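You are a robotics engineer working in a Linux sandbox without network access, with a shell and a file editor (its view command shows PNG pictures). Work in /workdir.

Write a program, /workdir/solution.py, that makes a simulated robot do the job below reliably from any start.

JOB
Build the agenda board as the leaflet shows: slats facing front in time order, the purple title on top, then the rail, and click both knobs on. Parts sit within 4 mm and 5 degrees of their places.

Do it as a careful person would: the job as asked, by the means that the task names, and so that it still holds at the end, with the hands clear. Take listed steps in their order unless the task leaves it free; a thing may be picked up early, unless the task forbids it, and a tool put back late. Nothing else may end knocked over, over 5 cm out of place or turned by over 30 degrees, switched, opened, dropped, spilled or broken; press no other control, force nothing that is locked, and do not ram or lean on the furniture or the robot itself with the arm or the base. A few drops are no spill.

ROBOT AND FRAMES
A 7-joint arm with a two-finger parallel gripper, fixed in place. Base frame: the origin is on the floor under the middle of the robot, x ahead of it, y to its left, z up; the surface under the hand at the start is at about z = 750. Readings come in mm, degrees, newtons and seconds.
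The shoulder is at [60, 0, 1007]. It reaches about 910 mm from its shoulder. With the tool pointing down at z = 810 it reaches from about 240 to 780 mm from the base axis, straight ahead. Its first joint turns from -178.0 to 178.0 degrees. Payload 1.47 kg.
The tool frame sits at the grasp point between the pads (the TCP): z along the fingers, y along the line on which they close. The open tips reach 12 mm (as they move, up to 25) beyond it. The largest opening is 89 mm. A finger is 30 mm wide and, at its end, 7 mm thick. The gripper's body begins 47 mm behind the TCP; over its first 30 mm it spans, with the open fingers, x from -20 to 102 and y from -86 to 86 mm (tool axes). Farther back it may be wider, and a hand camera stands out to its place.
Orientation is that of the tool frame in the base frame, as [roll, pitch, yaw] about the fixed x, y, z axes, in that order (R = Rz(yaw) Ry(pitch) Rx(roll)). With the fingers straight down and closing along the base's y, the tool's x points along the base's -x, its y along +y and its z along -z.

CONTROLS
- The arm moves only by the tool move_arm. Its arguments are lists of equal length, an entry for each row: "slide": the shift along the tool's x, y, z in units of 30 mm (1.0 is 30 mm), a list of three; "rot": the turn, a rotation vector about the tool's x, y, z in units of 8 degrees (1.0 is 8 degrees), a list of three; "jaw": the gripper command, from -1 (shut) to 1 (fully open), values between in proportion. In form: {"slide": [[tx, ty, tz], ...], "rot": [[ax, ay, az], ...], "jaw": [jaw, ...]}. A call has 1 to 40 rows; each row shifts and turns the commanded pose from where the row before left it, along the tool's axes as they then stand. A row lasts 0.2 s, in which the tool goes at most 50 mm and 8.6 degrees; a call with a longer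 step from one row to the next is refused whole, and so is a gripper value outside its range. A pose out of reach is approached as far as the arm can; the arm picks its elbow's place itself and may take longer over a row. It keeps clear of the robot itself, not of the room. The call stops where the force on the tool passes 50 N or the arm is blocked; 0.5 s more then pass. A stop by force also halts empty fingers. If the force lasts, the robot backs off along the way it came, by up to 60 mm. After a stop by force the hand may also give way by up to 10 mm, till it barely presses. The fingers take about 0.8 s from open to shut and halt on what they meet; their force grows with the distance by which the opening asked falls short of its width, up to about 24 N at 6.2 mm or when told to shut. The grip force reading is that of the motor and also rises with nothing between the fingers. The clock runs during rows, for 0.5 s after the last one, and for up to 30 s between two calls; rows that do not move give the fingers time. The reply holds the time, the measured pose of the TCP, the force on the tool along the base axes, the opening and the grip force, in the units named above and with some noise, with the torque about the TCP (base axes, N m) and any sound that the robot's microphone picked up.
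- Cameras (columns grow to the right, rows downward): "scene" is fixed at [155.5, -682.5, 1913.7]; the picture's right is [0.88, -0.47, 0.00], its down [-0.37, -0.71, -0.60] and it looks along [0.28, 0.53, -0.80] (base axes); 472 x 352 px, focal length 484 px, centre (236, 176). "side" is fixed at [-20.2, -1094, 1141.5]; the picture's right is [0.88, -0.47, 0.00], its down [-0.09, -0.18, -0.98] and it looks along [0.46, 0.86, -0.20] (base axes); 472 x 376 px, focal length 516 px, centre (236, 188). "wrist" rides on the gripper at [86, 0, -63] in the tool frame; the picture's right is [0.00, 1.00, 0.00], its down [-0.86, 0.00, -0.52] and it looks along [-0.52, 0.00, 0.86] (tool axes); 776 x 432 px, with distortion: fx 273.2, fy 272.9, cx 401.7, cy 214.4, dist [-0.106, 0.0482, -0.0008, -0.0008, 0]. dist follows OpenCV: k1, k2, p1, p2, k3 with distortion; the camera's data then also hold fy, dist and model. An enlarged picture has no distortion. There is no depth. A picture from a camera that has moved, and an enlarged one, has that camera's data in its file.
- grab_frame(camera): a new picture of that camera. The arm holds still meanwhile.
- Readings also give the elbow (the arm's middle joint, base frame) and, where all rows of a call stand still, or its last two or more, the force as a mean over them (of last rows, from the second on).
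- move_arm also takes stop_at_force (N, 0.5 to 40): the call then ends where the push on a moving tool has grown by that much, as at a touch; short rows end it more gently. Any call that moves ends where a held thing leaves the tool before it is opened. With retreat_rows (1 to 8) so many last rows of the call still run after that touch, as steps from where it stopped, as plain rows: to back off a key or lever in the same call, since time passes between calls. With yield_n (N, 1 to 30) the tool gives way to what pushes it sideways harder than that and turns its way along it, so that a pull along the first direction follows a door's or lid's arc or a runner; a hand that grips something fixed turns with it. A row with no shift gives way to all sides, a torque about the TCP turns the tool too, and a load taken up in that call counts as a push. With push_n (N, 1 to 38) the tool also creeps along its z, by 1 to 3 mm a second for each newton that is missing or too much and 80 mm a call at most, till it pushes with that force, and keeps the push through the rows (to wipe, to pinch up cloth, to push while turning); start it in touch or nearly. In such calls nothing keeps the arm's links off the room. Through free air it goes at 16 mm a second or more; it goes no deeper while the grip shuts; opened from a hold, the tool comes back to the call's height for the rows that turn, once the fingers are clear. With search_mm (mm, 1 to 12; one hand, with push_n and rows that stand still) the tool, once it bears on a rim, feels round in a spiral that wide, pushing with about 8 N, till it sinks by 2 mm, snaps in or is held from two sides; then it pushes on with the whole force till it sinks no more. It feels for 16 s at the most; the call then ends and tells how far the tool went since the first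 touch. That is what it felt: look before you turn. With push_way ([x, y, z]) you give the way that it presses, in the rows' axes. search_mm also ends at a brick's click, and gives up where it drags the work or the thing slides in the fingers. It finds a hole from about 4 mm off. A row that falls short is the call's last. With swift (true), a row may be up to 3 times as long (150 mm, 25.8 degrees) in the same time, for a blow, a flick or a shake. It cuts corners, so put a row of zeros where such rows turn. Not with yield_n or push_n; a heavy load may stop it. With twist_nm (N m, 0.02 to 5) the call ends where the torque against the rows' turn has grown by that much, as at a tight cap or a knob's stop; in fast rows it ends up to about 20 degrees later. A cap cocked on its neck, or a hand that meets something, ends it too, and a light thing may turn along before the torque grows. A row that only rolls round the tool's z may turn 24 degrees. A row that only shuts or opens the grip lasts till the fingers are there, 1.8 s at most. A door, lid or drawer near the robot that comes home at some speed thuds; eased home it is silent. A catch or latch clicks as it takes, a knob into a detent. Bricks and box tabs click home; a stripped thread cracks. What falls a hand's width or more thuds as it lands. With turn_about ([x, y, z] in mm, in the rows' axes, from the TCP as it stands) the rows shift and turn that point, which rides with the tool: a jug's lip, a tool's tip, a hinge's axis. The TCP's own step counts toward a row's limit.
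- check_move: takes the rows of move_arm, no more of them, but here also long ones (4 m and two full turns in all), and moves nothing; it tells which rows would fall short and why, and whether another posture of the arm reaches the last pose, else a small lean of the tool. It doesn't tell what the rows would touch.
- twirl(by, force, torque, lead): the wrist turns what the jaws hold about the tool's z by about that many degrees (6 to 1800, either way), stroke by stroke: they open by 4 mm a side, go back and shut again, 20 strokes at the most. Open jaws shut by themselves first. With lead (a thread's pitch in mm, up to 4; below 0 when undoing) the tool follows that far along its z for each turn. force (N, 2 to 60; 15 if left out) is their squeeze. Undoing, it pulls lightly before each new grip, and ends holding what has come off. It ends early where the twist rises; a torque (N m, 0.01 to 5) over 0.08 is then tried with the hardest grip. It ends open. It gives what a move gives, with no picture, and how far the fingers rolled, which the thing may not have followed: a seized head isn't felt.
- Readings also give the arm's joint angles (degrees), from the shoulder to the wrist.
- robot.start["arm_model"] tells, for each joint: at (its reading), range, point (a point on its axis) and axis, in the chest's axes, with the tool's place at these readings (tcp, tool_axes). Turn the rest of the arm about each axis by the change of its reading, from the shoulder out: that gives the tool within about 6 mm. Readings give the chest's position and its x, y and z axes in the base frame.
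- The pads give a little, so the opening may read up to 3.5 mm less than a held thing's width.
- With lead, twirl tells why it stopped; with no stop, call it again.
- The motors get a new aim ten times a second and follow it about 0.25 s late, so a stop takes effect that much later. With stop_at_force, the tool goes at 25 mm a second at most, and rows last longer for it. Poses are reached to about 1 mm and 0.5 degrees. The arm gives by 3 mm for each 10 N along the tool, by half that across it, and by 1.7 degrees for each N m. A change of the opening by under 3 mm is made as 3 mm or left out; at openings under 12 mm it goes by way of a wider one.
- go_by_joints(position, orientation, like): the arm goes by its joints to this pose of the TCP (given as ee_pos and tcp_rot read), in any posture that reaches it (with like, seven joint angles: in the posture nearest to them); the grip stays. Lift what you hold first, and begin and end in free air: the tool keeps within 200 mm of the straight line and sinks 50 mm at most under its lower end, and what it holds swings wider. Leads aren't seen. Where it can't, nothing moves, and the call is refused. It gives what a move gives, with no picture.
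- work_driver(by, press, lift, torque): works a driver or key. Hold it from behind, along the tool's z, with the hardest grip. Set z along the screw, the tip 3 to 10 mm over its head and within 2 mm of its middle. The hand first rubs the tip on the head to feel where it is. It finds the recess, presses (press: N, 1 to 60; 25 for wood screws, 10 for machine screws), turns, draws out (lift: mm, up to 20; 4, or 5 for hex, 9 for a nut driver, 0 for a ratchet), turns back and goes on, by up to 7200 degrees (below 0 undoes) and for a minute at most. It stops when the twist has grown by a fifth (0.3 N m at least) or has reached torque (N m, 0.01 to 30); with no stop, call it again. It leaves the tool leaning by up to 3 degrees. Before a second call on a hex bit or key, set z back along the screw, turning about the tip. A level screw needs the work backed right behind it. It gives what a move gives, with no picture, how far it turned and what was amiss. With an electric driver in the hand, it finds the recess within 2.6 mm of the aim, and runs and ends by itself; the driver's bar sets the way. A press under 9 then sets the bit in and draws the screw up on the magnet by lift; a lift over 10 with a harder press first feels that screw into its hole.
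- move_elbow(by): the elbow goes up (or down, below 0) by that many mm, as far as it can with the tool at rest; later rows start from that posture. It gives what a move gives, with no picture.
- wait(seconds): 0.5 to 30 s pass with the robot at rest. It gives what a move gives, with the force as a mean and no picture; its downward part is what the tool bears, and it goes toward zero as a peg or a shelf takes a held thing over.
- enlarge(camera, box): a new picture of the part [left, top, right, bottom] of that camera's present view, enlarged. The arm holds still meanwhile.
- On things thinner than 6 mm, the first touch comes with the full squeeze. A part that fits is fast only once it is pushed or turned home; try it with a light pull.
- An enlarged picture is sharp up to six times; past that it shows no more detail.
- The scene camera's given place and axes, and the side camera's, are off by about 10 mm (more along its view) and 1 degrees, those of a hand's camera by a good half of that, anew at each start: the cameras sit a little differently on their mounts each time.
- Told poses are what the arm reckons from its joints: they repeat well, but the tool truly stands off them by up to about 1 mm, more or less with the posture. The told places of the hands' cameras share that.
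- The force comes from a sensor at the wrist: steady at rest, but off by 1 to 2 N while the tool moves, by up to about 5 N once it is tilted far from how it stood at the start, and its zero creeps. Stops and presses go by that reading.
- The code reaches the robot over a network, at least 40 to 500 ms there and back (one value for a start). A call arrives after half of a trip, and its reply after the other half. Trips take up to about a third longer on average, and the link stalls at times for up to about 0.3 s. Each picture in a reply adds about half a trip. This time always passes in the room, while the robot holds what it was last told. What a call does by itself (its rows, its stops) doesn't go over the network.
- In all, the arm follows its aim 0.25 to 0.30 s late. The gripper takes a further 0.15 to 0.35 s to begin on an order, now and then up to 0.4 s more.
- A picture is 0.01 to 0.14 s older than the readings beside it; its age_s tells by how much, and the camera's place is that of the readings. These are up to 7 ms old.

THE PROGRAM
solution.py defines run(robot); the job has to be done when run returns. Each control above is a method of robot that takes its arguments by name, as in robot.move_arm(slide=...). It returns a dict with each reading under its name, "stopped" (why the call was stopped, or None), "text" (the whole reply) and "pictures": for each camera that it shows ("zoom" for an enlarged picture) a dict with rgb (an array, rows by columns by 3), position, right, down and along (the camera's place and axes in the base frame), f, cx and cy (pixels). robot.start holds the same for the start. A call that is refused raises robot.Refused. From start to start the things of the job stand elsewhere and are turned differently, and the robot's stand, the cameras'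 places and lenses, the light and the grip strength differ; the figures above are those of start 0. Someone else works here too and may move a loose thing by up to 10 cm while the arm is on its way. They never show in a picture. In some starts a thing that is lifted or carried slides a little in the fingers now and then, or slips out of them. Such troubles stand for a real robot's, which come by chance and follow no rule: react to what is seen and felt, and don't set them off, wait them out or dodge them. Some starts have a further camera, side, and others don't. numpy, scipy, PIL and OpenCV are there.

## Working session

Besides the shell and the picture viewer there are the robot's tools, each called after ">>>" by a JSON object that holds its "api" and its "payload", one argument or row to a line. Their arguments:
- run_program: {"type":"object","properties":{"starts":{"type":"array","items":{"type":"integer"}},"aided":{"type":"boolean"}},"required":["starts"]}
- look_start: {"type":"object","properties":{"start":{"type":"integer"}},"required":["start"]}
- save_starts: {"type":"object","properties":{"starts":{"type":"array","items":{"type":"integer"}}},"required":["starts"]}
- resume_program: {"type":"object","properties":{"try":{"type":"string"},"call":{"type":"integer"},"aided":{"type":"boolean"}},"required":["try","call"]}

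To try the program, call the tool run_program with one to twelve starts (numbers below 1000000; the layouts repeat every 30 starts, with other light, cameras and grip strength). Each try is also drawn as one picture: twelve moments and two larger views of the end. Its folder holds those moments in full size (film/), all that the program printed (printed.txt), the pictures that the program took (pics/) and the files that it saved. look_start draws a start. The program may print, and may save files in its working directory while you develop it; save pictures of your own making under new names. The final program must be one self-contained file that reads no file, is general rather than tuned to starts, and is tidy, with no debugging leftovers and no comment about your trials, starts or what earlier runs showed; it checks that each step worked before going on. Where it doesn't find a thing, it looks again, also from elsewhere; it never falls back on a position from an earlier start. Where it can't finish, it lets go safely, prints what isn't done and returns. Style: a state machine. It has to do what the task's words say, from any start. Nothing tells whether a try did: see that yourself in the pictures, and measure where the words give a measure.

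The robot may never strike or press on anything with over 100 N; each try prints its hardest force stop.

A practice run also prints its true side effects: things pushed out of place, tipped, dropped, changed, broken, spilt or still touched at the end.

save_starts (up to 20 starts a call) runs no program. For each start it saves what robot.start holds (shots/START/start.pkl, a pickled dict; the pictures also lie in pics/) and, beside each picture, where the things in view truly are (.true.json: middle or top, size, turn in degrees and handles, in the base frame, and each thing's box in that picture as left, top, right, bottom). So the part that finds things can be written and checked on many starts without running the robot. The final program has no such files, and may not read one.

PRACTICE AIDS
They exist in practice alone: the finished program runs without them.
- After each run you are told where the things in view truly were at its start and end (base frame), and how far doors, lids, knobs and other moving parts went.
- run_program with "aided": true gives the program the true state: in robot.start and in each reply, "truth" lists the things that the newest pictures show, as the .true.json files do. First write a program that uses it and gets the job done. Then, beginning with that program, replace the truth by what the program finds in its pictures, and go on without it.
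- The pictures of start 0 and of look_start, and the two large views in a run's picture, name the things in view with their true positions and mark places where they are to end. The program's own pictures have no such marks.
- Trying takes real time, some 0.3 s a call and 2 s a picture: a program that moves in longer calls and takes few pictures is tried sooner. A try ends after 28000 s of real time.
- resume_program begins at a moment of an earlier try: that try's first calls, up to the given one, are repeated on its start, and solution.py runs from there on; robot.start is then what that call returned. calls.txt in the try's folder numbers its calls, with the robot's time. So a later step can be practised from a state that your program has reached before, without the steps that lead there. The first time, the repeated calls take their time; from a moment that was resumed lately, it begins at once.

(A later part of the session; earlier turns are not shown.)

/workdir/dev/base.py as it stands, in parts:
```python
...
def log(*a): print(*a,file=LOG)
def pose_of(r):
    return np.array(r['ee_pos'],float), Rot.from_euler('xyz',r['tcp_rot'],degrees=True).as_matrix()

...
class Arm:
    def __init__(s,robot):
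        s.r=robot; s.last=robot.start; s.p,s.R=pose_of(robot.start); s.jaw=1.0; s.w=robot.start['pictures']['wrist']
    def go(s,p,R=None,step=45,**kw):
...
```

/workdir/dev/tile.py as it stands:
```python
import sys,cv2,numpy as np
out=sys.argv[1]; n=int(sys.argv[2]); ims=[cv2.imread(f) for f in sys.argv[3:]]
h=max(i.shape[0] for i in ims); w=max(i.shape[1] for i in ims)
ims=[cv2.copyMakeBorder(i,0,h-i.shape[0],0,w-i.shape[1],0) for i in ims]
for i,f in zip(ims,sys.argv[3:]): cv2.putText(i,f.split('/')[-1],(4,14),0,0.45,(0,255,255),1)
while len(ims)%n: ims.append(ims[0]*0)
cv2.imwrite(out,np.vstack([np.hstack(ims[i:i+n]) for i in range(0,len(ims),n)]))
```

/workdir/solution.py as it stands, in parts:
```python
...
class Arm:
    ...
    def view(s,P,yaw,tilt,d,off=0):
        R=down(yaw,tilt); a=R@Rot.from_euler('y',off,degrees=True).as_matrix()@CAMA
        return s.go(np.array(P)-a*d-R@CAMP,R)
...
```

View /workdir/tmp/a.png

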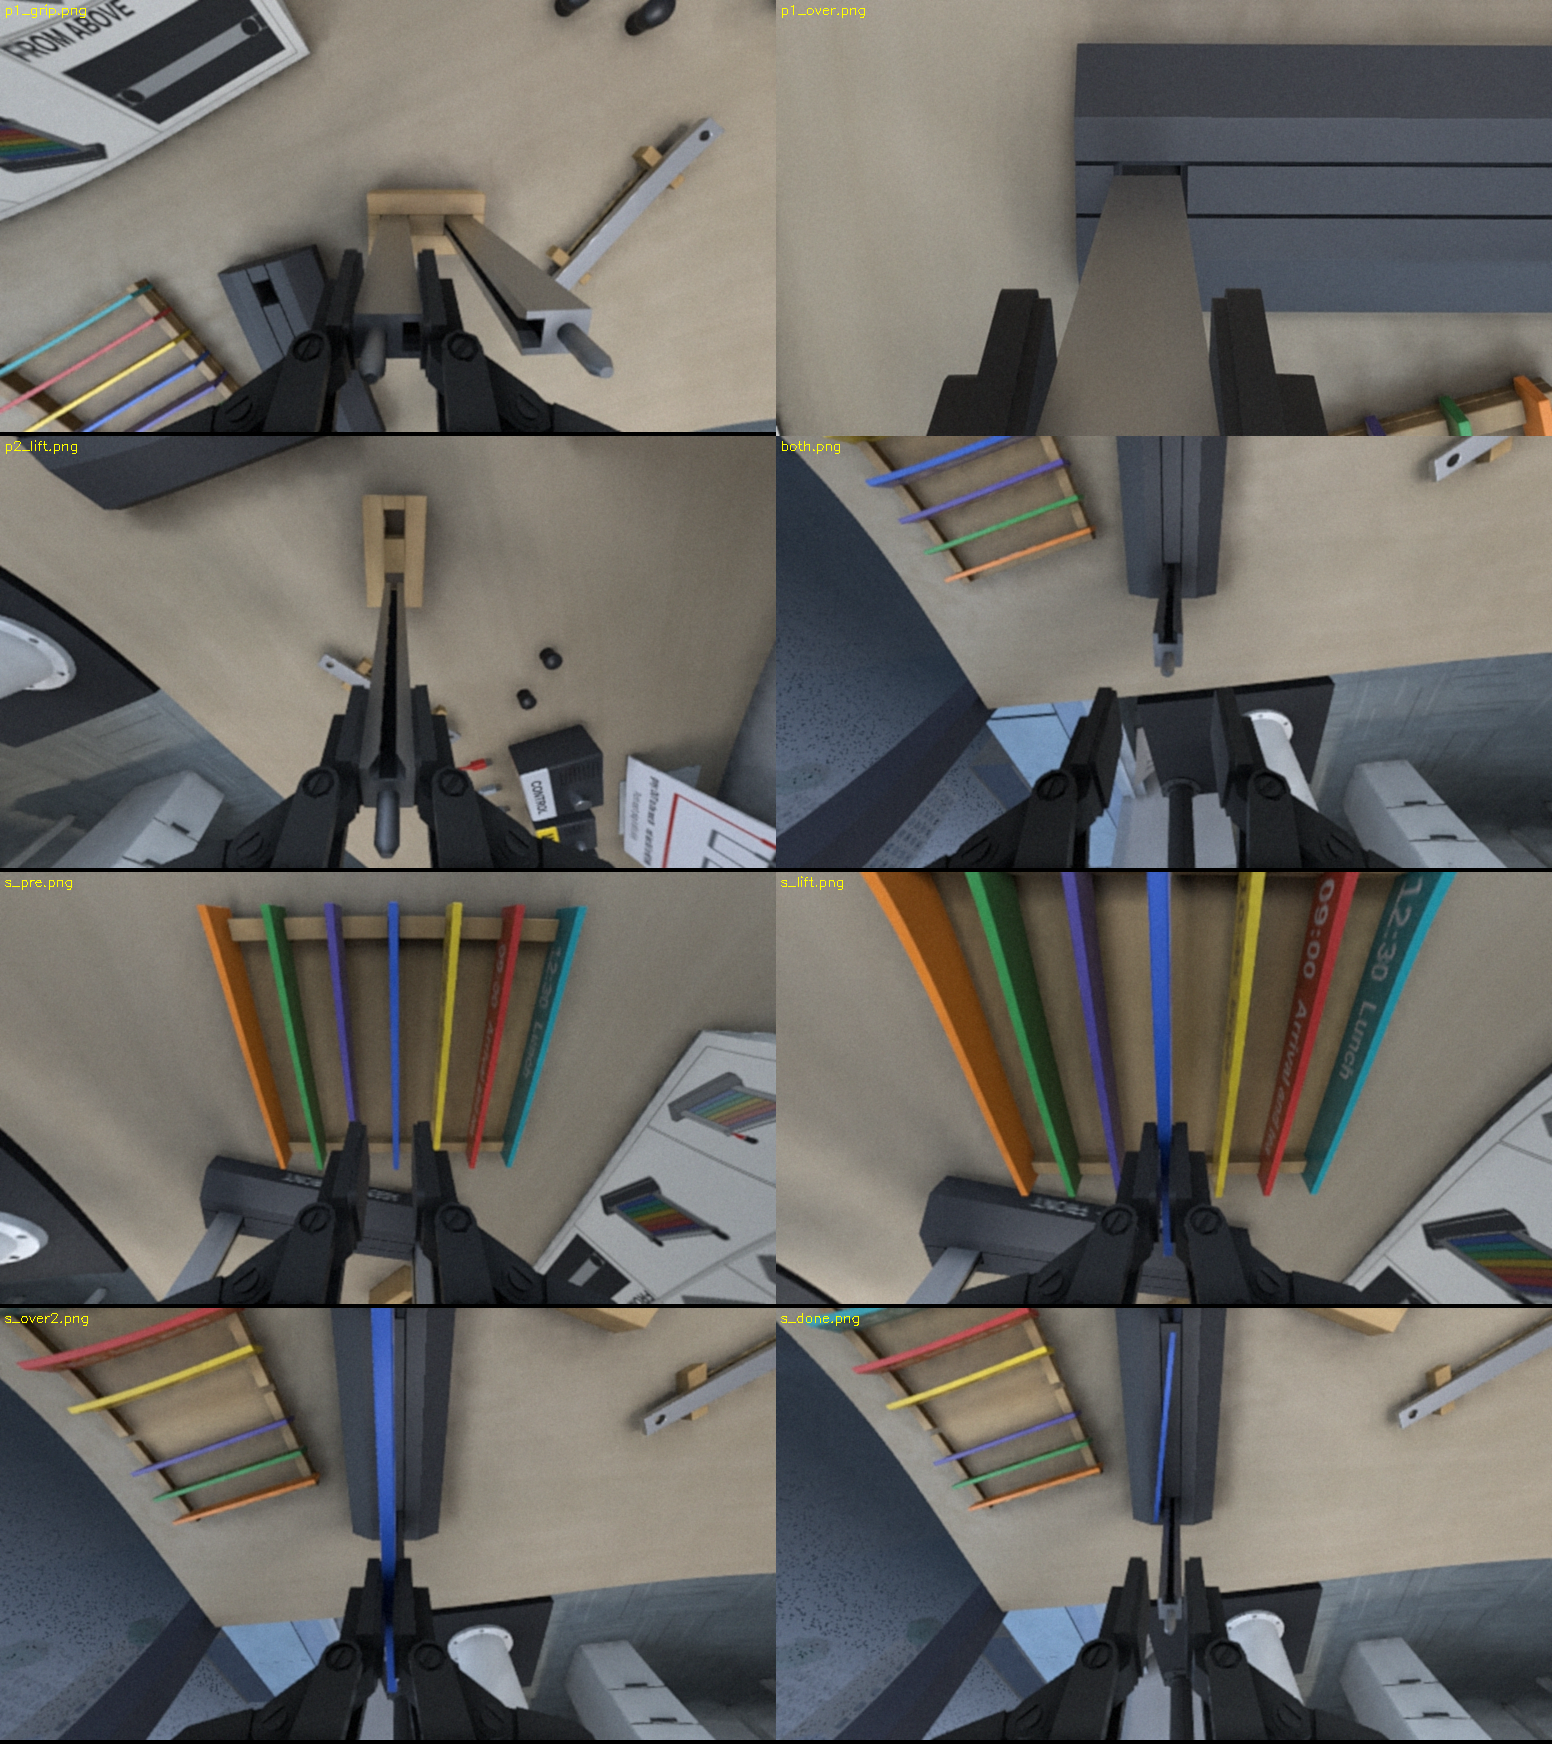

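```bash
cd /workdir/runs/007_start0; python3 -c "
import pickle
for n in ['k_on','r_done']:
    print(pickle.load(open(n+'.pkl','rb'))['reading'].keys())
"; tail -n 16 calls.txt; grep -o 'stopped in row[^[]*' log.txt | head -1; python3 ../../dev/tile.py ../../tmp/a.png 2 r_lift.png r_over.png k_prez.png k_over.png k_done.png k_side2.png s_side.png k_side.png
```

```text
dict_keys(['stopped', 'text', 'taken'])
dict_keys(['stopped', 'text', 'taken'])
78 129.6 s grab_frame
79 130.2 s enlarge
80 132.5 s move_arm
81 135.5 s move_arm
82 136.8 s move_arm
83 137.2 s grab_frame
84 139.8 s move_arm
85 140.3 s enlarge
86 143.3 s move_arm
87 143.6 s grab_frame
88 146.2 s move_arm
89 146.6 s grab_frame
90 148.8 s move_arm
91 150.1 s move_arm
92 150.5 s enlarge
93 151.1 s enlarge
stopped in row 11: the force on the tool changed by as much as was asked; the commanded pose now lies on the row's line, as far along as the tool got 
```

View /workdir/tmp/a.png

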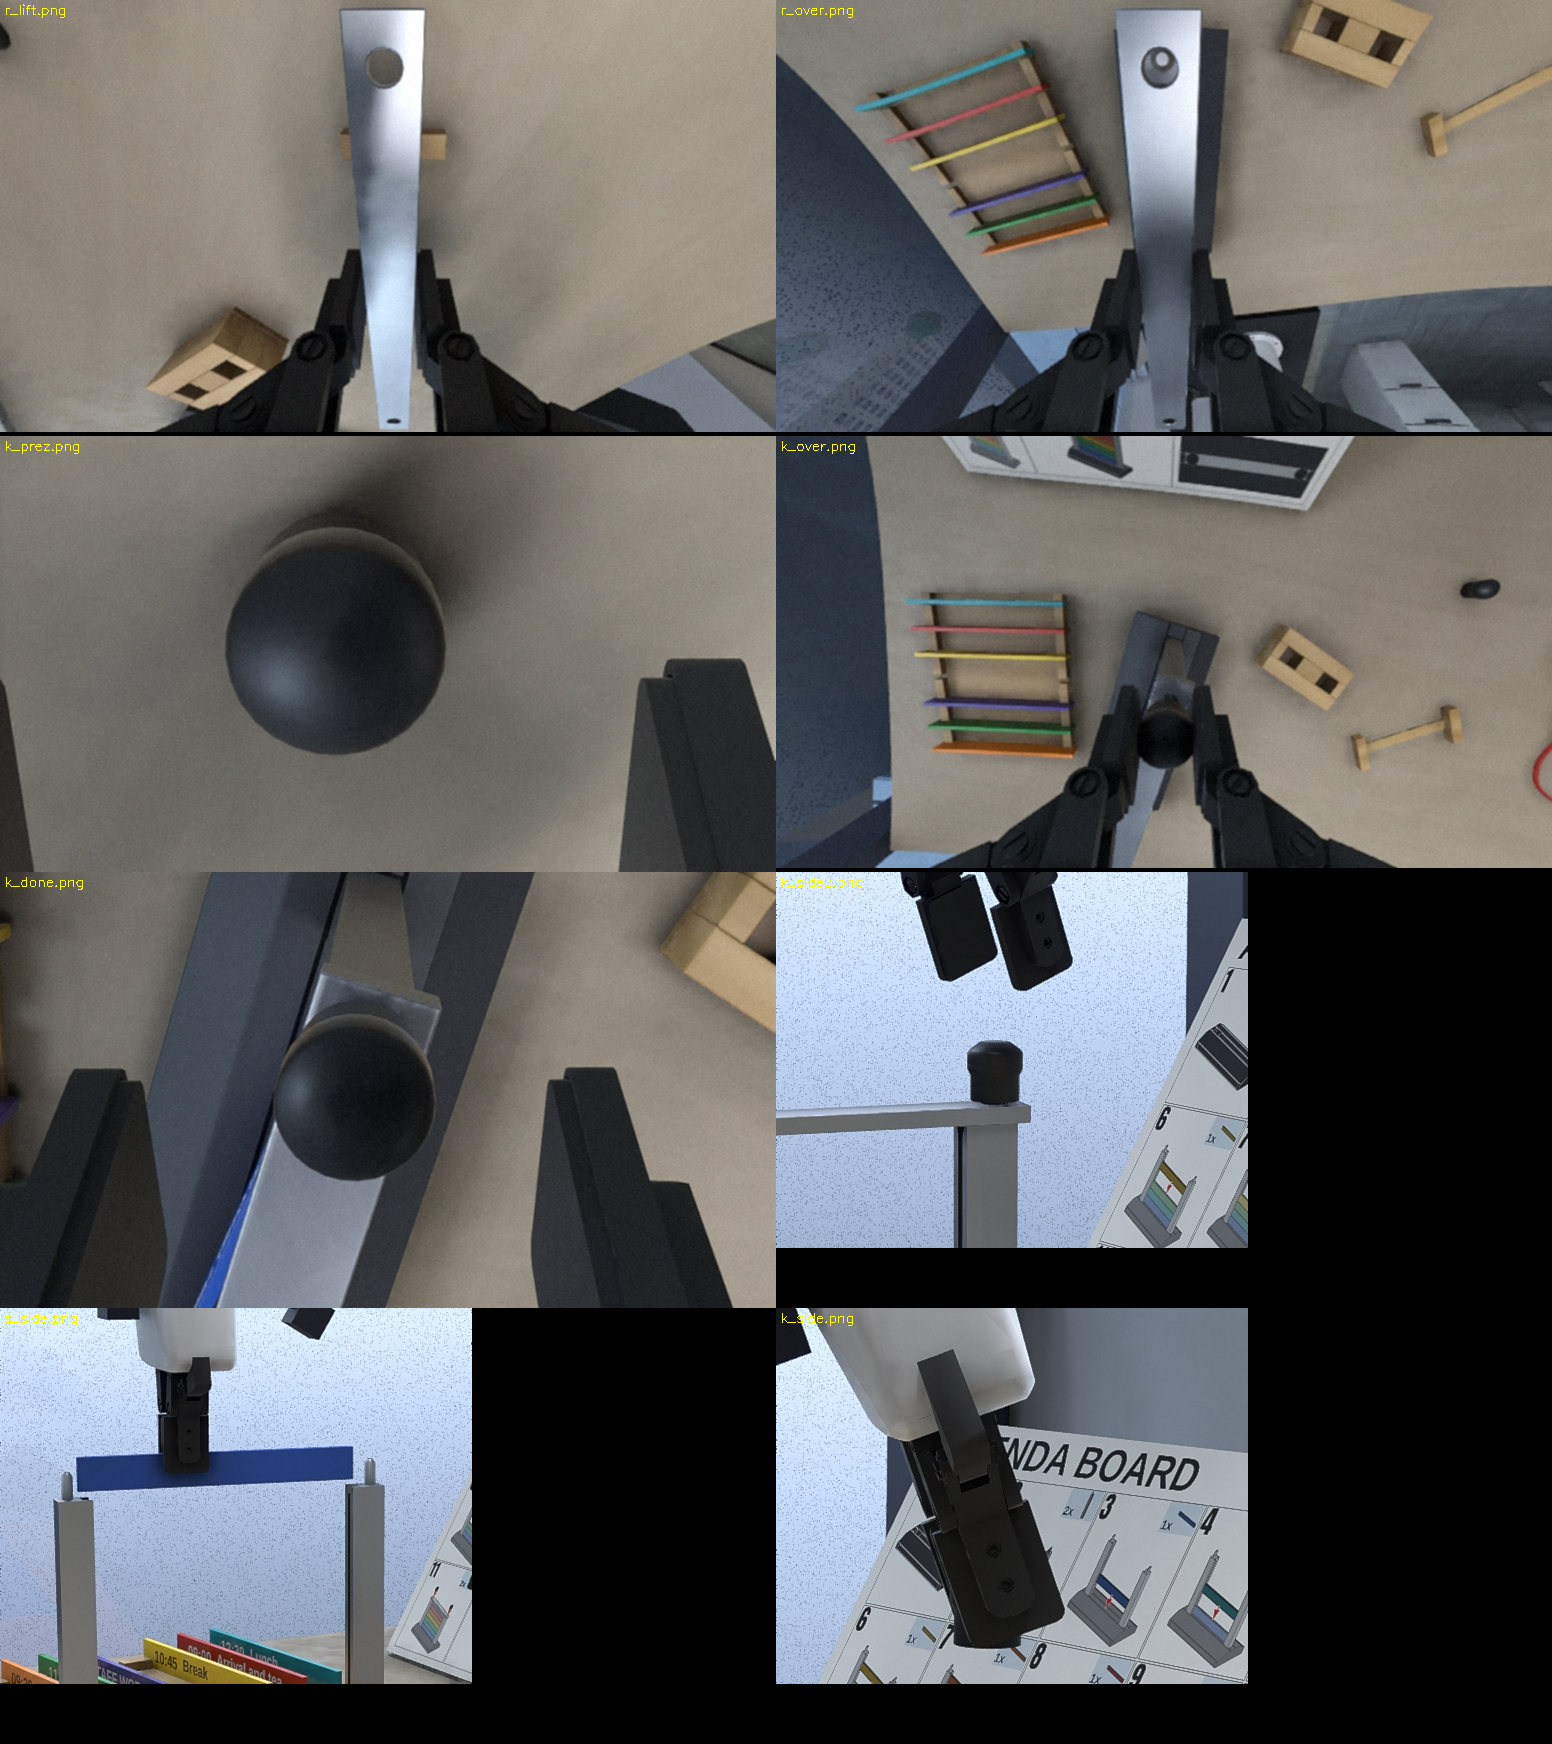

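```bash
cd /workdir; cat dev/base.py | sed "s/s.w=robot.start\['pictures'\]\['wrist'\]/s.w=robot.start['pictures'].get('wrist')/" > solution.py; cat >> solution.py <<'E'
UP=np.array([0,0,1.])
def run(robot):
    log(robot.start['text'], list(robot.start))
    r=robot.wait(seconds=0.5)
    p,R=pose_of(r)
    def side(n):
        z=robot.enlarge(camera='side',box=[232,128,312,192])['pictures']['zoom']['rgb']; cv2.imwrite(n+'.png',z[:,:,::-1])
    for i in range(6):
        r=robot.move_arm(slide=[list(R.T@(-UP*2)/30)],rot=[[0,0,0]],jaw=[-1])
        log({k:v for k,v in r.items() if k not in('text','pictures','joint angles','elbow','chest position','chest axes')})
    r=robot.move_arm(slide=[list(R.T@(UP*18)/30)],rot=[[0,0,0]],jaw=[-1]);log(r['text'])
    r=robot.move_arm(slide=[list(R.T@(UP*4)/30)],rot=[[0,0,0]],jaw=[-1]);log(r['ee_pos'],r['contact_force'])
    r=robot.move_arm(slide=[list(R.T@(UP*4)/30)],rot=[[0,0,0]],jaw=[-1]);log(r['ee_pos'],r['contact_force'])
    r=robot.move_arm(slide=[[0,0,0]],rot=[[0,0,0]],jaw=[0])
    r=robot.move_arm(slide=[list(R.T@(UP*45)/30)],rot=[[0,0,0]],jaw=[0])
E
```

```text
(no output)
```

>>> {"api": "resume_program", "payload": {
  "try": "runs/007_start0",
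  "call": 88
}}

```text
start 0: the program ran to its end; ended at 162 s after 12 calls; force stops 0; side effects: none; picture: runs/008_start0/film.png
truly, at the start (base frame, mm): agenda plinth middle [499.0, 106.0, 768.0], turned 172.0 degrees; grooved post middle [617.0, -56.0, 864.0], turned -113.0 degrees; grooved post middle [593.0, -112.0, 864.0], turned 67.0 degrees; blue slat middle [540.0, 317.0, 768.0], turned -81.0 degrees; teal slat middle [641.0, 332.0, 768.0], turned -81.0 degrees; green slat middle [473.0, 307.0, 768.0], turned -81.0 degrees; yellow slat middle [574.0, 322.0, 768.0], turned -81.0 degrees; orange slat middle [439.0, 302.0, 768.0], turned -81.0 degrees; red slat middle [607.0, 327.0, 768.0], turned -81.0 degrees; purple slat middle [506.0, 312.0, 768.0], turned -81.0 degrees; top rail middle [523.0, -277.0, 768.0], turned -62.0 degrees; black knob middle [746.0, -294.0, 763.0], turned 177.0 degrees; black knob middle [702.0, -355.0, 763.0], turned -126.0 degrees; slat rack middle [540.0, 317.0, 757.0], turned -81.0 degrees
truly, at the end (base frame, mm): agenda plinth middle [499.0, 106.0, 768.0], turned 172.0 degrees; grooved post middle [604.0, 92.0, 866.0], turned 173.0 degrees; grooved post middle [394.0, 120.0, 866.0], turned -8.0 degrees; blue slat middle [484.0, 117.0, 798.0], turned 166.0 degrees; teal slat middle [620.0, 329.0, 768.0], turned -82.0 degrees; green slat middle [452.0, 304.0, 768.0], turned -82.0 degrees; yellow slat middle [553.0, 319.0, 768.0], turned -82.0 degrees; orange slat middle [418.0, 299.0, 768.0], turned -82.0 degrees; red slat middle [587.0, 324.0, 768.0], turned -82.0 degrees; purple slat middle [486.0, 309.0, 768.0], turned -82.0 degrees; top rail middle [498.0, 105.0, 959.0], turned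 -8.0 degrees; black knob middle [746.0, -294.0, 763.0], turned 177.0 degrees; black knob middle [608.0, 91.0, 976.0], turned -90.0 degrees; post block middle [605.0, -84.0, 768.0], turned -113.0 degrees; agenda board leaflet middle [883.0, 170.0, 883.0], turned -86.0 degrees; slat rack middle [519.0, 314.0, 757.0], turned -82.0 degrees
```

```bash
cd /workdir/runs/008_start0; grep -v chest log.txt | cut -c1-330
```

```text
time: 146.2
ee_pos: [608.7, 90.7, 993.5]
tcp_rot: [-179.9, -20.9, 9.7]
contact_force: [-0.7, -0.2, 12.8]
moment: [0.01, 0.07, 0.02]
width: 24.4
grip_force: 23.5
joint angles: [0.3, 1.8, 9.1, 117.8, -0.1, 39.6, -0.3]
elbow: [120.8, 8.8, 1298.0]
joints allow a turn about the tool's z of: [170.0, -170.0]
{'stopped': None, 'time': 148.8, 'ee_pos': [608.8, 91.0, 992.4], 'tcp_rot': [-179.9, -21.0, 9.8], 'contact_force': [-0.8, -0.5, 14.5], 'moment': [-0.03, 0.01, 0.03], 'width': 24.4, 'grip_force': 24.2, "joints allow a turn about the tool's z of": [170.0, -170.0], 'heard': 'snap'}
{'stopped': None, 'time': 149.9, 'ee_pos': [609.4, 91.2, 992.5], 'tcp_rot': [180.0, -21.1, 9.7], 'contact_force': [-0.9, -0.5, 16.1], 'moment': [-0.02, 0.04, 0.03], 'width': 24.4, 'grip_force': 23.7, "joints allow a turn about the tool's z of": [170.0, -170.0]}
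{'stopped': None, 'time': 151.0, 'ee_pos': [609.9, 91.1, 992.5], 'tcp_rot': [-180.0, -21.3, 9.8], 'contact_force': [-1.2, -0.2, 18.4], 'moment': [0.01, 0.02, 0.02], 'width': 24.4, 'grip_force': 23.8, "joints allow a turn about the tool's z of": [170.0, -170.0]}
{'stopped': None, 'time': 152.1, 'ee_pos': [610.0, 91.2, 992.3], 'tcp_rot': [180.0, -21.5, 9.8], 'contact_force': [-1.1, -0.3, 20.5], 'moment': [0.01, 0.01, 0.03], 'width': 24.4, 'grip_force': 23.5, "joints allow a turn about the tool's z of": [170.0, -170.0]}
{'stopped': None, 'time': 153.2, 'ee_pos': [610.0, 91.1, 991.6], 'tcp_rot': [-179.9, -21.6, 9.7], 'contact_force': [-1.0, 0.1, 21.9], 'moment': [0.03, 0.03, 0.01], 'width': 24.4, 'grip_force': 23.5, "joints allow a turn about the tool's z of": [170.0, -170.0]}
{'stopped': None, 'time': 154.3, 'ee_pos': [610.5, 91.6, 991.5], 'tcp_rot': [-179.9, -21.7, 9.8], 'contact_force': [-1.7, 0.0, 23.6], 'moment': [0.07, 0.02, 0.01], 'width': 24.4, 'grip_force': 24.0, "joints allow a turn about the tool's z of": [170.0, -170.0]}
time: 155.5
ee_pos: [607.6, 90.7, 991.3]
tcp_rot: [-179.8, -20.4, 9.7]
contact_force: [0.2, -0.2, 3.8]
moment: [0.07, -0.01, 0.03]
width: 24.4
grip_force: 24.4
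joint angles: [0.3, 1.9, 9.1, 117.7, 0.0, 40.0, -0.4]
elbow: [120.8, 8.8, 1298.0]
joints allow a turn about the tool's z of: [170.0, -170.0]
[607.5, 90.1, 993.2] [-0.3, 0.0, -1.9]
[607.4, 90.4, 996.0] [-0.7, -0.3, -2.4]
```

```bash
cd /workdir; df -h . | tail -1; mkdir -p src
cat > src/a_geometry.py <<'E'
"""Builds the agenda board: two posts, seven slats, the top rail and two knobs.

Everything is found with the wrist camera: roughly by colour and outline in a plan view of
the table, then exactly by fitting the part's edges in an enlarged picture. A state machine
takes each part through FIND, PICK, CARRY, INSERT and CHECK, and goes back to FIND when a
step did not work. Lengths are mm, angles degrees, poses 4x4 matrices in the base frame.
"""
import itertools
from dataclasses import dataclass, field

import cv2
import numpy as np
from numpy.linalg import inv, norm
from scipy.ndimage import map_coordinates
from scipy.spatial import ConvexHull
from scipy.spatial.transform import Rotation

TABLE = 750.0
UP = np.array([0.0, 0.0, 1.0])


# ------------------------------------------------------------------------------ geometry

def pose(position=(0, 0, 0), turn=(0, 0, 0)):
    """A pose from a position and a rotation vector."""
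    result = np.eye(4)
    result[:3, :3] = Rotation.from_rotvec(turn, degrees=True).as_matrix()
    result[:3, 3] = position
    return result


def level(x=0.0, y=0.0, z=0.0, yaw=0.0):
    return pose((x, y, z), (0, 0, yaw))


def pitched(angle):
    return pose(turn=(0, angle, 0))


def rolled(angle):
    return pose(turn=(angle, 0, 0))


def nudge(change):
    """A pose from six numbers: three shifts and three turns."""
    return pose(change[:3], change[3:6])


def raised(frame, height):
    return level(z=height) @ frame


def mapped(frame, points):
    return np.asarray(points, float) @ frame[:3, :3].T + frame[:3, 3]


def turn_of(frame):
    return Rotation.from_matrix(frame[:3, :3]).as_rotvec(degrees=True)


def bearing(vector):
    return np.degrees(np.arctan2(vector[1], vector[0]))


def toward(angle):
    return np.array([np.cos(np.radians(angle)), np.sin(np.radians(angle)), 0.0])


def wrapped(angle):
    return (angle + 180.0) % 360.0 - 180.0


def difference(first, second):
    """Distance and angle between two poses."""
    step = inv(first) @ second
    return norm(step[:3, 3]), norm(turn_of(step))


def box_corners(x, y, z):
    return np.array(list(itertools.product(x, y, z)), float)


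def lathe_corners(profile, x=0.0, facets=24):
    return np.array([radius * toward(angle) + (x, 0, z) for radius, z in profile
                     for angle in np.arange(facets) * 360.0 / facets])


class Solid:
    """A convex body: its face planes and its edges, each with the normals on both sides."""

    def __init__(self, corners):
        hull = ConvexHull(corners)
        self.corners = corners
        self.planes = np.unique(hull.equations.round(6), axis=0)
        normals = hull.equations[:, :3]
        self.edges = [(*corners[np.delete(hull.simplices[face], k)], normals[face], normals[other])
                      for face, others in enumerate(hull.neighbors)
                      for k, other in enumerate(others)
                      if other > face and normals[face] @ normals[other] < 0.9999]

    def heights(self, points):
        return points @ self.planes[:, :3].T + self.planes[:, 3]

    def hides(self, eye, points):
        """Which points lie behind the body, as seen from the eye."""
        near, far = self.heights(eye) + 0.1, self.heights(points) + 0.1
        crossing = near / np.where(near == far, 1e-9, near - far)
        enters = np.where((near > 0) & (far <= 0), crossing, 0.0).max(axis=1)
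        leaves = np.where((near <= 0) & (far > 0), crossing, 1.0).min(axis=1)
        return (enters < leaves) & ~((near > 0) & (far > 0)).any(axis=1)


class Shape:
    """Convex bodies joined to one part, with sample points along the edges that may show."""

    def __init__(self, bodies, lines=(), spacing=4.0, creases=True):
        self.solids = [Solid(corners) for corners in bodies]
        self.corners = np.vstack(bodies)
        self.low, self.high = self.corners.min(axis=0), self.corners.max(axis=0)
        self.middle = (self.low + self.high) / 2
        self.creases = creases
        groups = [self._sample(lines, spacing)] if lines else []
        for solid in self.solids:
            samples = self._sample(solid.edges, spacing)
            for other in self.solids:
                if other is not solid:
                    samples = samples[other.heights(samples[:, 0]).max(axis=1) > 0.05]
            groups.append(samples)
        self.points, self.tangents, self.left, self.right = np.vstack(groups).transpose(1, 0, 2)
        cells = np.unique(np.round(self.points / 6.0), axis=0, return_index=True)[1]
        self.cloud = np.vstack([self.points[cells], box_corners(*zip(self.low, self.high))
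                                if len(bodies[0]) == 8 and len(bodies) == 1 else self.points[:0]])

    @staticmethod
    def _sample(edges, spacing):
        samples = []
        for start, end, left, right in edges:
            length = norm(end - start)
            count = max(1, int(length / spacing), min(8, int(length / 0.8)) if length > 4 else 0)
            for share in (np.arange(count) + 1) / (count + 1):
                samples.append([start + share * (end - start), (end - start) / length, left, right])
        return np.array(samples)

    def showing(self, eye):
        """Which samples lie on the outline or on a clearly seen crease."""
        rays = eye - self.points
        rays /= norm(rays, axis=1, keepdims=True)
        left, right = (rays * self.left).sum(axis=1), (rays * self.right).sum(axis=1)
        shown = (left > 0) != (right > 0)
        if self.creases:
            sharp = (self.left * self.right).sum(axis=1) < 0.5
            shown |= sharp & (np.minimum(left, right) > 0.15)
        for solid in self.solids:
            shown[shown] &= ~solid.hides(eye, self.points[shown])
        return shown


# ------------------------------------------------------------------------------- the kit
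# Each part has its origin in the middle of its underside, x along it and its front at -y.

PLINTH_HEIGHT = 36.0
SOCKET_X, SOCKET_FLOOR = 106.0, 7.5
POST_HEIGHT, PIN_HEIGHT, PIN_X = 198.0, 18.0, -4.0
POST_TOP = SOCKET_FLOOR + POST_HEIGHT
HOLE_X = SOCKET_X - PIN_X
SLAT_HEIGHT, RAIL_HEIGHT, KNOB_HEIGHT = 24.0, 8.0, 26.0
BLOCK_SOCKET_X, HOLDER_FLOOR, REST_HEIGHT = 30.0, 6.0, 14.0

# The slats from the bottom up, as the leaflet shows them, with their hues.
SLAT_HUES = {"blue": 222, "teal": 188, "green": 130, "yellow": 51, "orange": 25, "red": 0,
             "purple": 254}


def groove_lip(side):
    section = [(2.9, 0), (9, 0), (9, POST_HEIGHT), (5.9, POST_HEIGHT), (2.9, POST_HEIGHT - 6)]
    return np.array([(x, side * y, z) for x in (5, 12) for y, z in section], float)


def hole_rim(x, radius, z):
    ring = lathe_corners([(radius, z)], x)
    return [(start, end, UP, -UP) for start, end in zip(ring, np.roll(ring, 1, axis=0))]


PLINTH = Shape([np.vstack([box_corners((-135, 135), (-55, 55), (0, 20)),
                           box_corners((-135, 135), (-28, 28), (PLINTH_HEIGHT,))])], creases=False)
BLOCK = Shape([box_corners((-55, 55), (-30, 30), (0, 36))])
POST = Shape([box_corners((-12, 5), (-9, 9), (0, POST_HEIGHT)), groove_lip(1), groove_lip(-1),
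              lathe_corners([(4, POST_HEIGHT), (4, POST_HEIGHT + 13),
                             (2, POST_HEIGHT + PIN_HEIGHT)], PIN_X, 12)], spacing=5.0)
SLAT = Shape([box_corners((-100, 100), (-2.5, 2.5), (0, SLAT_HEIGHT))])
RAIL = Shape([box_corners((-124, 124), (-11, 11), (0, RAIL_HEIGHT))],
             hole_rim(HOLE_X, 5.2, RAIL_HEIGHT) + hole_rim(-HOLE_X, 5.2, RAIL_HEIGHT))
KNOB = Shape([lathe_corners([(11, 0), (11, 14)]),
              lathe_corners([(11, 13), (12.5, 16), (12.5, 21), (7, KNOB_HEIGHT)])], creases=False)
E
cat > src/b_vision.py <<'E'


# -------------------------------------------------------------------------------- vision

class Picture:
    """A wrist camera picture. `mount` corrects the told camera pose; `hand` masks the fingers."""

    def __init__(self, data, mount, hand=()):
        self.rgb = np.ascontiguousarray(data["rgb"])
        self.told = np.eye(4)
        axes = np.column_stack([data["right"], data["down"], data["along"]])
        self.told[:3, :3] = Rotation.from_matrix(axes).as_matrix()
        self.told[:3, 3] = data["position"]
        self.camera = self.told @ mount
        self.focal = np.array([data["f"], data.get("fy", data["f"])])
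        self.centre = np.array([data["cx"], data["cy"]]) - 0.5
        self.distortion = data.get("dist")
        self.size = np.array(self.rgb.shape[1::-1])
        self.hand = list(hand)
        self.tones = cv2.GaussianBlur(np.log(self.rgb.astype(np.float32) + 25), (0, 0), 0.8)

    def project(self, points):
        """Pixels of points in the camera's frame; what is out of view lands outside."""
        plane = np.clip(points[..., :2] / np.maximum(points[..., 2:], 1e-3), -3, 3)
        if self.distortion is not None:
            k1, k2, p1, p2 = self.distortion[:4]
            x, y = plane[..., 0], plane[..., 1]
            r2 = x * x + y * y
            gain = 1 + k1 * r2 + k2 * r2 * r2
            plane = np.stack([x * gain + 2 * p1 * x * y + p2 * (r2 + 2 * x * x),
                              y * gain + 2 * p2 * x * y + p1 * (r2 + 2 * y * y)], axis=-1)
        return plane * self.focal + self.centre

    def inside(self, pixels, border=2.0):
        return ((pixels > border) & (pixels < self.size - 1 - border)).all(axis=-1)

    def covered(self, points, others=()):
        """Which base-frame points are behind the hand or behind other (solid, pose) pairs."""
        hidden = np.zeros(len(points), bool)
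        for solid, frame in [*self.hand, *others]:
            back = inv(frame)
            hidden |= solid.hides(mapped(back, self.camera[:3, 3]), mapped(back, points))
        return hidden

    def sample(self, image, points, others=()):
        """The image's values at a grid of base-frame points, and where these are in view."""
        pixels = self.project(mapped(inv(self.camera), points)).astype(np.float32)
        seen = self.inside(pixels)
        seen[seen] = ~self.covered(points[seen], others)
        return cv2.remap(image, pixels[..., 0], pixels[..., 1], cv2.INTER_LINEAR), seen


def face_grid(frame, xs, ys, zs):
    """A two-dimensional grid of points on a face; one of the three ranges is a single value."""
    grid = np.stack(np.meshgrid(xs, ys, zs, indexing="ij"), axis=-1).squeeze()
    return mapped(frame, grid)


class Sight:
    """The edges of one shape that one picture should show when the shape is near `frame`."""

    def __init__(self, picture, shape, frame, others=()):
        self.picture = picture
        shown = shape.showing(mapped(inv(frame), picture.camera[:3, 3]))
        points = mapped(frame, shape.points[shown])
        pixels = picture.project(mapped(inv(picture.camera), points))
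        shown[shown] = picture.inside(pixels, 4) & ~picture.covered(points, others)
        self.points, self.tangents = shape.points[shown], shape.tangents[shown]

    def pixels(self, relative):
        """Where the samples fall, the edges' normals there, and the pixels per mm."""
        points = mapped(relative, self.points)
        pixels = self.picture.project(points)
        along = self.picture.project(points + 0.01 * self.tangents @ relative[:3, :3].T) - pixels
        along /= norm(along, axis=1, keepdims=True) + 1e-12
        return pixels, along[:, ::-1] * (1, -1), self.picture.focal[0] / np.median(points[:, 2])

    def edges(self, relative, reach):
        """The picture's best edge within `reach` mm of each sample, and whether there is one."""
        pixels, normals, scale = self.pixels(relative)
        reach = np.clip(reach * scale, 2.5, 30)
        steps = np.arange(-reach - 1, reach + 1.01, 0.5)
        along = normals[:, ::-1] * (1, -1)
        grid = (pixels[:, None, None] + steps[:, None, None] * normals[:, None, None]
                + np.arange(-2, 3)[:, None] * along[:, None, None])
        profile = np.stack([map_coordinates(self.picture.tones[..., channel],
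                                            [grid[..., 1], grid[..., 0]], order=1, mode="nearest")
                            for channel in range(3)], axis=-1).mean(axis=2)
        slope = norm(profile[:, 2:] - profile[:, :-2], axis=-1)
        before, peak, after, steps = slope[:, :-2], slope[:, 1:-1], slope[:, 2:], steps[2:-2]
        merit = ((peak >= before) & (peak >= after)) * np.sqrt(peak) * np.exp(-(steps / reach) ** 2)
        best = np.arange(len(merit)), merit.argmax(axis=1)
        bend = np.minimum(before[best] - 2 * peak[best] + after[best], -1e-9)
        offsets = steps[best[1]] + np.clip(0.25 * (before[best] - after[best]) / bend, -0.5, 0.5)
        clear = (merit[best] > 0) & (peak[best] > 0.025)
        return pixels + offsets[:, None] * normals, normals, clear, scale

    def support(self, relative):
        """The share of the samples that lie right on an edge of the picture."""
        if len(self.points) < 12:
            return 0.0
        found, normals, clear, scale = self.edges(relative, 0.8)
        misses = np.abs(((self.pixels(relative)[0] - found) * normals).sum(axis=1))
        return float(np.mean(clear & (misses < max(0.8, 0.25 * scale))))

    def scores(self, relatives, step, tones):
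        """How well each of many poses puts the samples on edges of `tones`, to `step` mm."""
        _, normals, scale = self.pixels(relatives[len(relatives) // 2])
        blur = max(1.0, 0.45 * step * scale)
        soft = cv2.GaussianBlur(tones, (0, 0), blur).reshape(*tones.shape[:2], -1)
        dy, dx = np.gradient(soft * blur, axis=(0, 1))
        tensor = np.stack([dx * dx, 2 * dx * dy, dy * dy], axis=-1).sum(axis=2)
        keep = np.linspace(0, len(normals) - 1, min(160, len(normals))).astype(int)
        nx, ny = normals[keep].T
        across, lengthwise = np.c_[nx * nx, nx * ny, ny * ny], np.c_[ny * ny, -nx * ny, nx * nx]
        scores = []
        for batch in np.array_split(relatives, len(relatives) // 2000 + 1):
            points = self.points[keep] @ batch[:, :3, :3].transpose(0, 2, 1) + batch[:, None, :3, 3]
            pixels = self.picture.project(points)
            column, row = np.clip(np.rint(pixels), 0, self.picture.size - 1).astype(int).T
            local = tensor[row.T, column.T]
            strength = np.sqrt(np.maximum((local * (across - 2 * lengthwise)).sum(axis=-1), 0))
            scores.append((self.picture.inside(pixels) * strength / (strength + 0.04)).mean(axis=1))
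        return np.concatenate(scores)


def refine(sights, relatives, sigma, start=None, reaches=(2.5, 1.5, 1.0, 0.6, 0.4)):
    """Robust least squares: the parameters for which `relatives(parameters)`, the poses of
    the sights' shapes in their cameras, fit the pictures. `sigma` is their prior spread."""
    sigma = np.maximum(sigma, 1e-6)
    values = np.zeros(len(sigma)) if start is None else np.array(start, float)
    free = np.flatnonzero(sigma > 1e-5)
    for reach in reaches:
        found = [sight.edges(relative, reach) for sight, relative in zip(sights, relatives(values))]

        def misses(trial):
            return np.concatenate([
                ((sight.picture.project(mapped(relative, sight.points)) - pixels) * normals)
                .sum(axis=1)[clear]
                for sight, relative, (pixels, normals, clear, _)
                in zip(sights, relatives(trial), found)])

        slack = np.concatenate([np.full(clear.sum(), max(0.6, 0.3 * reach * scale))
                                for _, _, clear, scale in found])
        now = misses(values)
        slopes = np.column_stack([(misses(values + 0.01 * np.eye(len(values))[k]) - now) / 0.01
                                  for k in free])
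        for _ in range(4):
            weights = 0.5 / (1 + (now / slack) ** 2) ** 2
            normal = slopes.T @ (slopes * weights[:, None]) + np.diag(sigma[free] ** -2)
            values[free] -= np.linalg.solve(
                normal, slopes.T @ (weights * now) + values[free] / sigma[free] ** 2)
            now = misses(values)
    return values


def locate(pictures, shape, guess, span, sigma, others=(), pivot=None, tones=None):
    """The shape's pose near `guess`, and the share of its edges that the pictures confirm.

    Both `span` (how far to search) and `sigma` (how freely to fit) give three shifts and three
    turns in the axes of `pivot`, by default level at the shape's middle. `tones` may turn a
    picture into an image in which only this shape stands out."""
    if pivot is None:
        pivot = level(*mapped(guess, shape.middle))
    lever = inv(pivot) @ guess
    sights = [Sight(picture, shape, guess, others) for picture in pictures]
    sights = [sight for sight in sights if len(sight.points) >= 12]
    if not sights:
        return guess, 0.0
    arm = np.percentile(norm(mapped(lever, sights[0].points), axis=1), 80)
    travel = np.array(span) * np.repeat([1, np.radians(arm)], 3)
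    step = 1.2
    while np.prod(2 * np.ceil(travel / step) + 1) > 16000:
        step *= 1.1
    changes = np.array(list(itertools.product(*[
        np.linspace(-reach, reach, 2 * int(np.ceil(way / step)) + 1)
        for reach, way in zip(span, travel)])))
    trials = np.tile(np.eye(4), (len(changes), 1, 1))
    trials[:, :3, :3] = Rotation.from_rotvec(changes[:, 3:], degrees=True).as_matrix()
    trials[:, :3, 3] = changes[:, :3]
    scores = sum(sight.scores(inv(sight.picture.camera) @ pivot @ trials @ lever, step,
                              tones(sight.picture) if tones else sight.picture.tones)
                 for sight in sights)
    best = guess, 0.0
    for _ in range(1 if tones else 3):
        values = changes[scores.argmax()]
        scores[np.abs((changes - values) * travel / np.maximum(span, 1e-9)).max(axis=1)
               < 2.5 * step] = -1
        for reaches in ((1.5 * step, step, 1.0), (1.0, 0.6, 0.4)):
            frame = pivot @ nudge(values) @ lever
            sights = [Sight(picture, shape, frame, others) for picture in pictures]
            sights = [sight for sight in sights if len(sight.points) >= 12]
            if sights:
                values = refine(sights, lambda change: [
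                    inv(sight.picture.camera) @ pivot @ nudge(change) @ lever for sight in sights],
                    sigma, values, reaches)
        frame = pivot @ nudge(values) @ lever
        support = np.mean([sight.support(inv(sight.picture.camera) @ frame)
                           for sight in sights] or [0.0])
        if support > best[1] + 0.03:
            best = frame, support
        if scores.max() < 0:
            break
    return best


def calibrate(pictures, plinth, others):
    """The correction of the camera's mount under which all pictures show one plinth."""
    mount = inv(pictures[0].told) @ pictures[0].camera
    count = len(pictures)
    sigma = [6, 6, 6, 1, 1, 1, 8, 8, 0.4, 0, 0, 3] + [0.25] * (3 * count)

    def relatives(values):
        return [inv(picture.told @ mount @ nudge(values[:6]))
                @ pose(values[12 + 3 * k:15 + 3 * k]) @ plinth @ nudge(values[6:12])
                for k, picture in enumerate(pictures)]

    values = None
    for reaches in ((14, 10, 7, 5, 3), (3, 1.5, 1.0, 0.6, 0.6)):
        sights = [Sight(picture, PLINTH, plinth if values is None else plinth @ nudge(values[6:12]),
                        others) for picture in pictures]
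        values = refine(sights, relatives, sigma, values, reaches)
        for picture in pictures:
            picture.camera = picture.told @ mount @ nudge(values[:6])
    support = min(sight.support(relative) for sight, relative in zip(sights, relatives(values)))
    return mount @ nudge(values[:6]), plinth @ nudge(values[6:12]), support
E
cat > dev/build.sh <<'E'
#!/bin/bash
cd /workdir; cat src/*.py > dev/core.py
if [ "$1" = final ]; then cp dev/core.py solution.py; elif [ "$1" != core ]; then cat dev/core.py dev/wrap.py ${1:+dev/$1.py} > solution.py; fi
E
chmod +x dev/build.sh; dev/build.sh core; cat > dev/t1.py <<'E'
from core import *
import pickle,time
np.set_printoptions(precision=2,suppress=True,linewidth=200)
def P(f,m=np.eye(4)): return Picture(pickle.load(open('../runs/'+f+'.pkl','rb')),m)
for n,s in dict(PLINTH=PLINTH,POST=POST,SLAT=SLAT,RAIL=RAIL,KNOB=KNOB).items(): print(n,len(s.points),len(s.cloud))
t=time.time()
pics=[P(f'006_start0/pl{k}') for k in range(4)]
m,pl,s=calibrate(pics,level(503,101,750,174),[]); print(m[:3,3],turn_of(m),pl[:3,3],turn_of(pl),s,time.time()-t)
def show(n,r): print(n,r[0][:3,3],turn_of(r[0]),round(r[1],2),round(time.time()-t,1))
for k in range(4):
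    for yaw in (-108,72):
        show('post',locate([P(f'006_start0/postall{k}',m)],POST,level(612,-50,756,yaw),(12,12,0,0,0,8),(8,8,1,.7,.7,8)))
    show('posttop',locate([P(f'006_start0/posttop{k}',m)],POST,level(614,-54,756,-108),(6,6,0,0,0,8),(8,8,1,.7,.7,8)))
show('rail',locate([P('005_start0/rail1',m)],RAIL,level(530,-270,764,-58),(12,12,0,0,0,6),(8,8,.5,.2,.2,8)))
show('knob',locate([P('007_start0/k_prez',m)],KNOB,level(705,-352,750),(8,8,0,0,0,0),(8,8,.3,0,0,0)))
show('knob',locate([P('005_start0/knob',m)],KNOB,level(705,-352,750),(8,8,0,0,0,0),(8,8,.3,0,0,0)))
E
cd dev; python3 t1.py
```

```text
/dev/vda        252G  1.7G   80G   2% /
PLINTH 548 346
POST 592 220
SLAT 256 84
RAIL 360 206
KNOB 648 84
[ 3.63 -0.36 -4.58] [-0.31  0.62 -0.15] [498.73 105.55 750.01] [  0.    0.  172.6] 0.9 0.5939035415649414
post [618.71 -56.25 756.13] [   0.41   -0.01 -112.89] 0.76 1.2
post [617.52 -58.87 755.98] [-0.5   0.39 67.02] 0.53 1.6
posttop [616.97 -57.03 755.57] [  -0.21    0.12 -113.07] 0.92 2.1
post [617.05 -57.41 755.92] [  -0.28   -0.17 -112.98] 0.85 2.5
post [618.78 -56.4  755.93] [ 0.57  0.26 67.06] 0.5 3.1
posttop [617.4  -57.29 755.69] [  -0.19   -0.18 -113.01] 0.87 3.6
post [616.63 -53.68 756.3 ] [   0.37    0.81 -112.86] 0.81 4.0
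post [616.45 -58.66 755.99] [-0.37  0.39 65.78] 0.53 4.6
posttop [617.   -56.07 756.3 ] [   0.02    0.05 -113.02] 0.94 4.9
post [616.27 -57.41 755.62] [  -0.29   -0.06 -113.17] 0.82 5.4
post [616.26 -57.29 755.82] [-0.07  0.28 66.06] 0.68 5.9
posttop [617.61 -57.33 755.67] [   0.13   -0.33 -113.18] 0.86 6.3
rail [ 522.61 -277.55  763.69] [ -0.01   0.02 -61.59] 0.72 6.7
knob [ 701.97 -355.45  749.93] [0. 0. 0.] 0.78 6.9
knob [ 701.34 -355.12  749.97] [0. 0. 0.] 0.8 7.0
```

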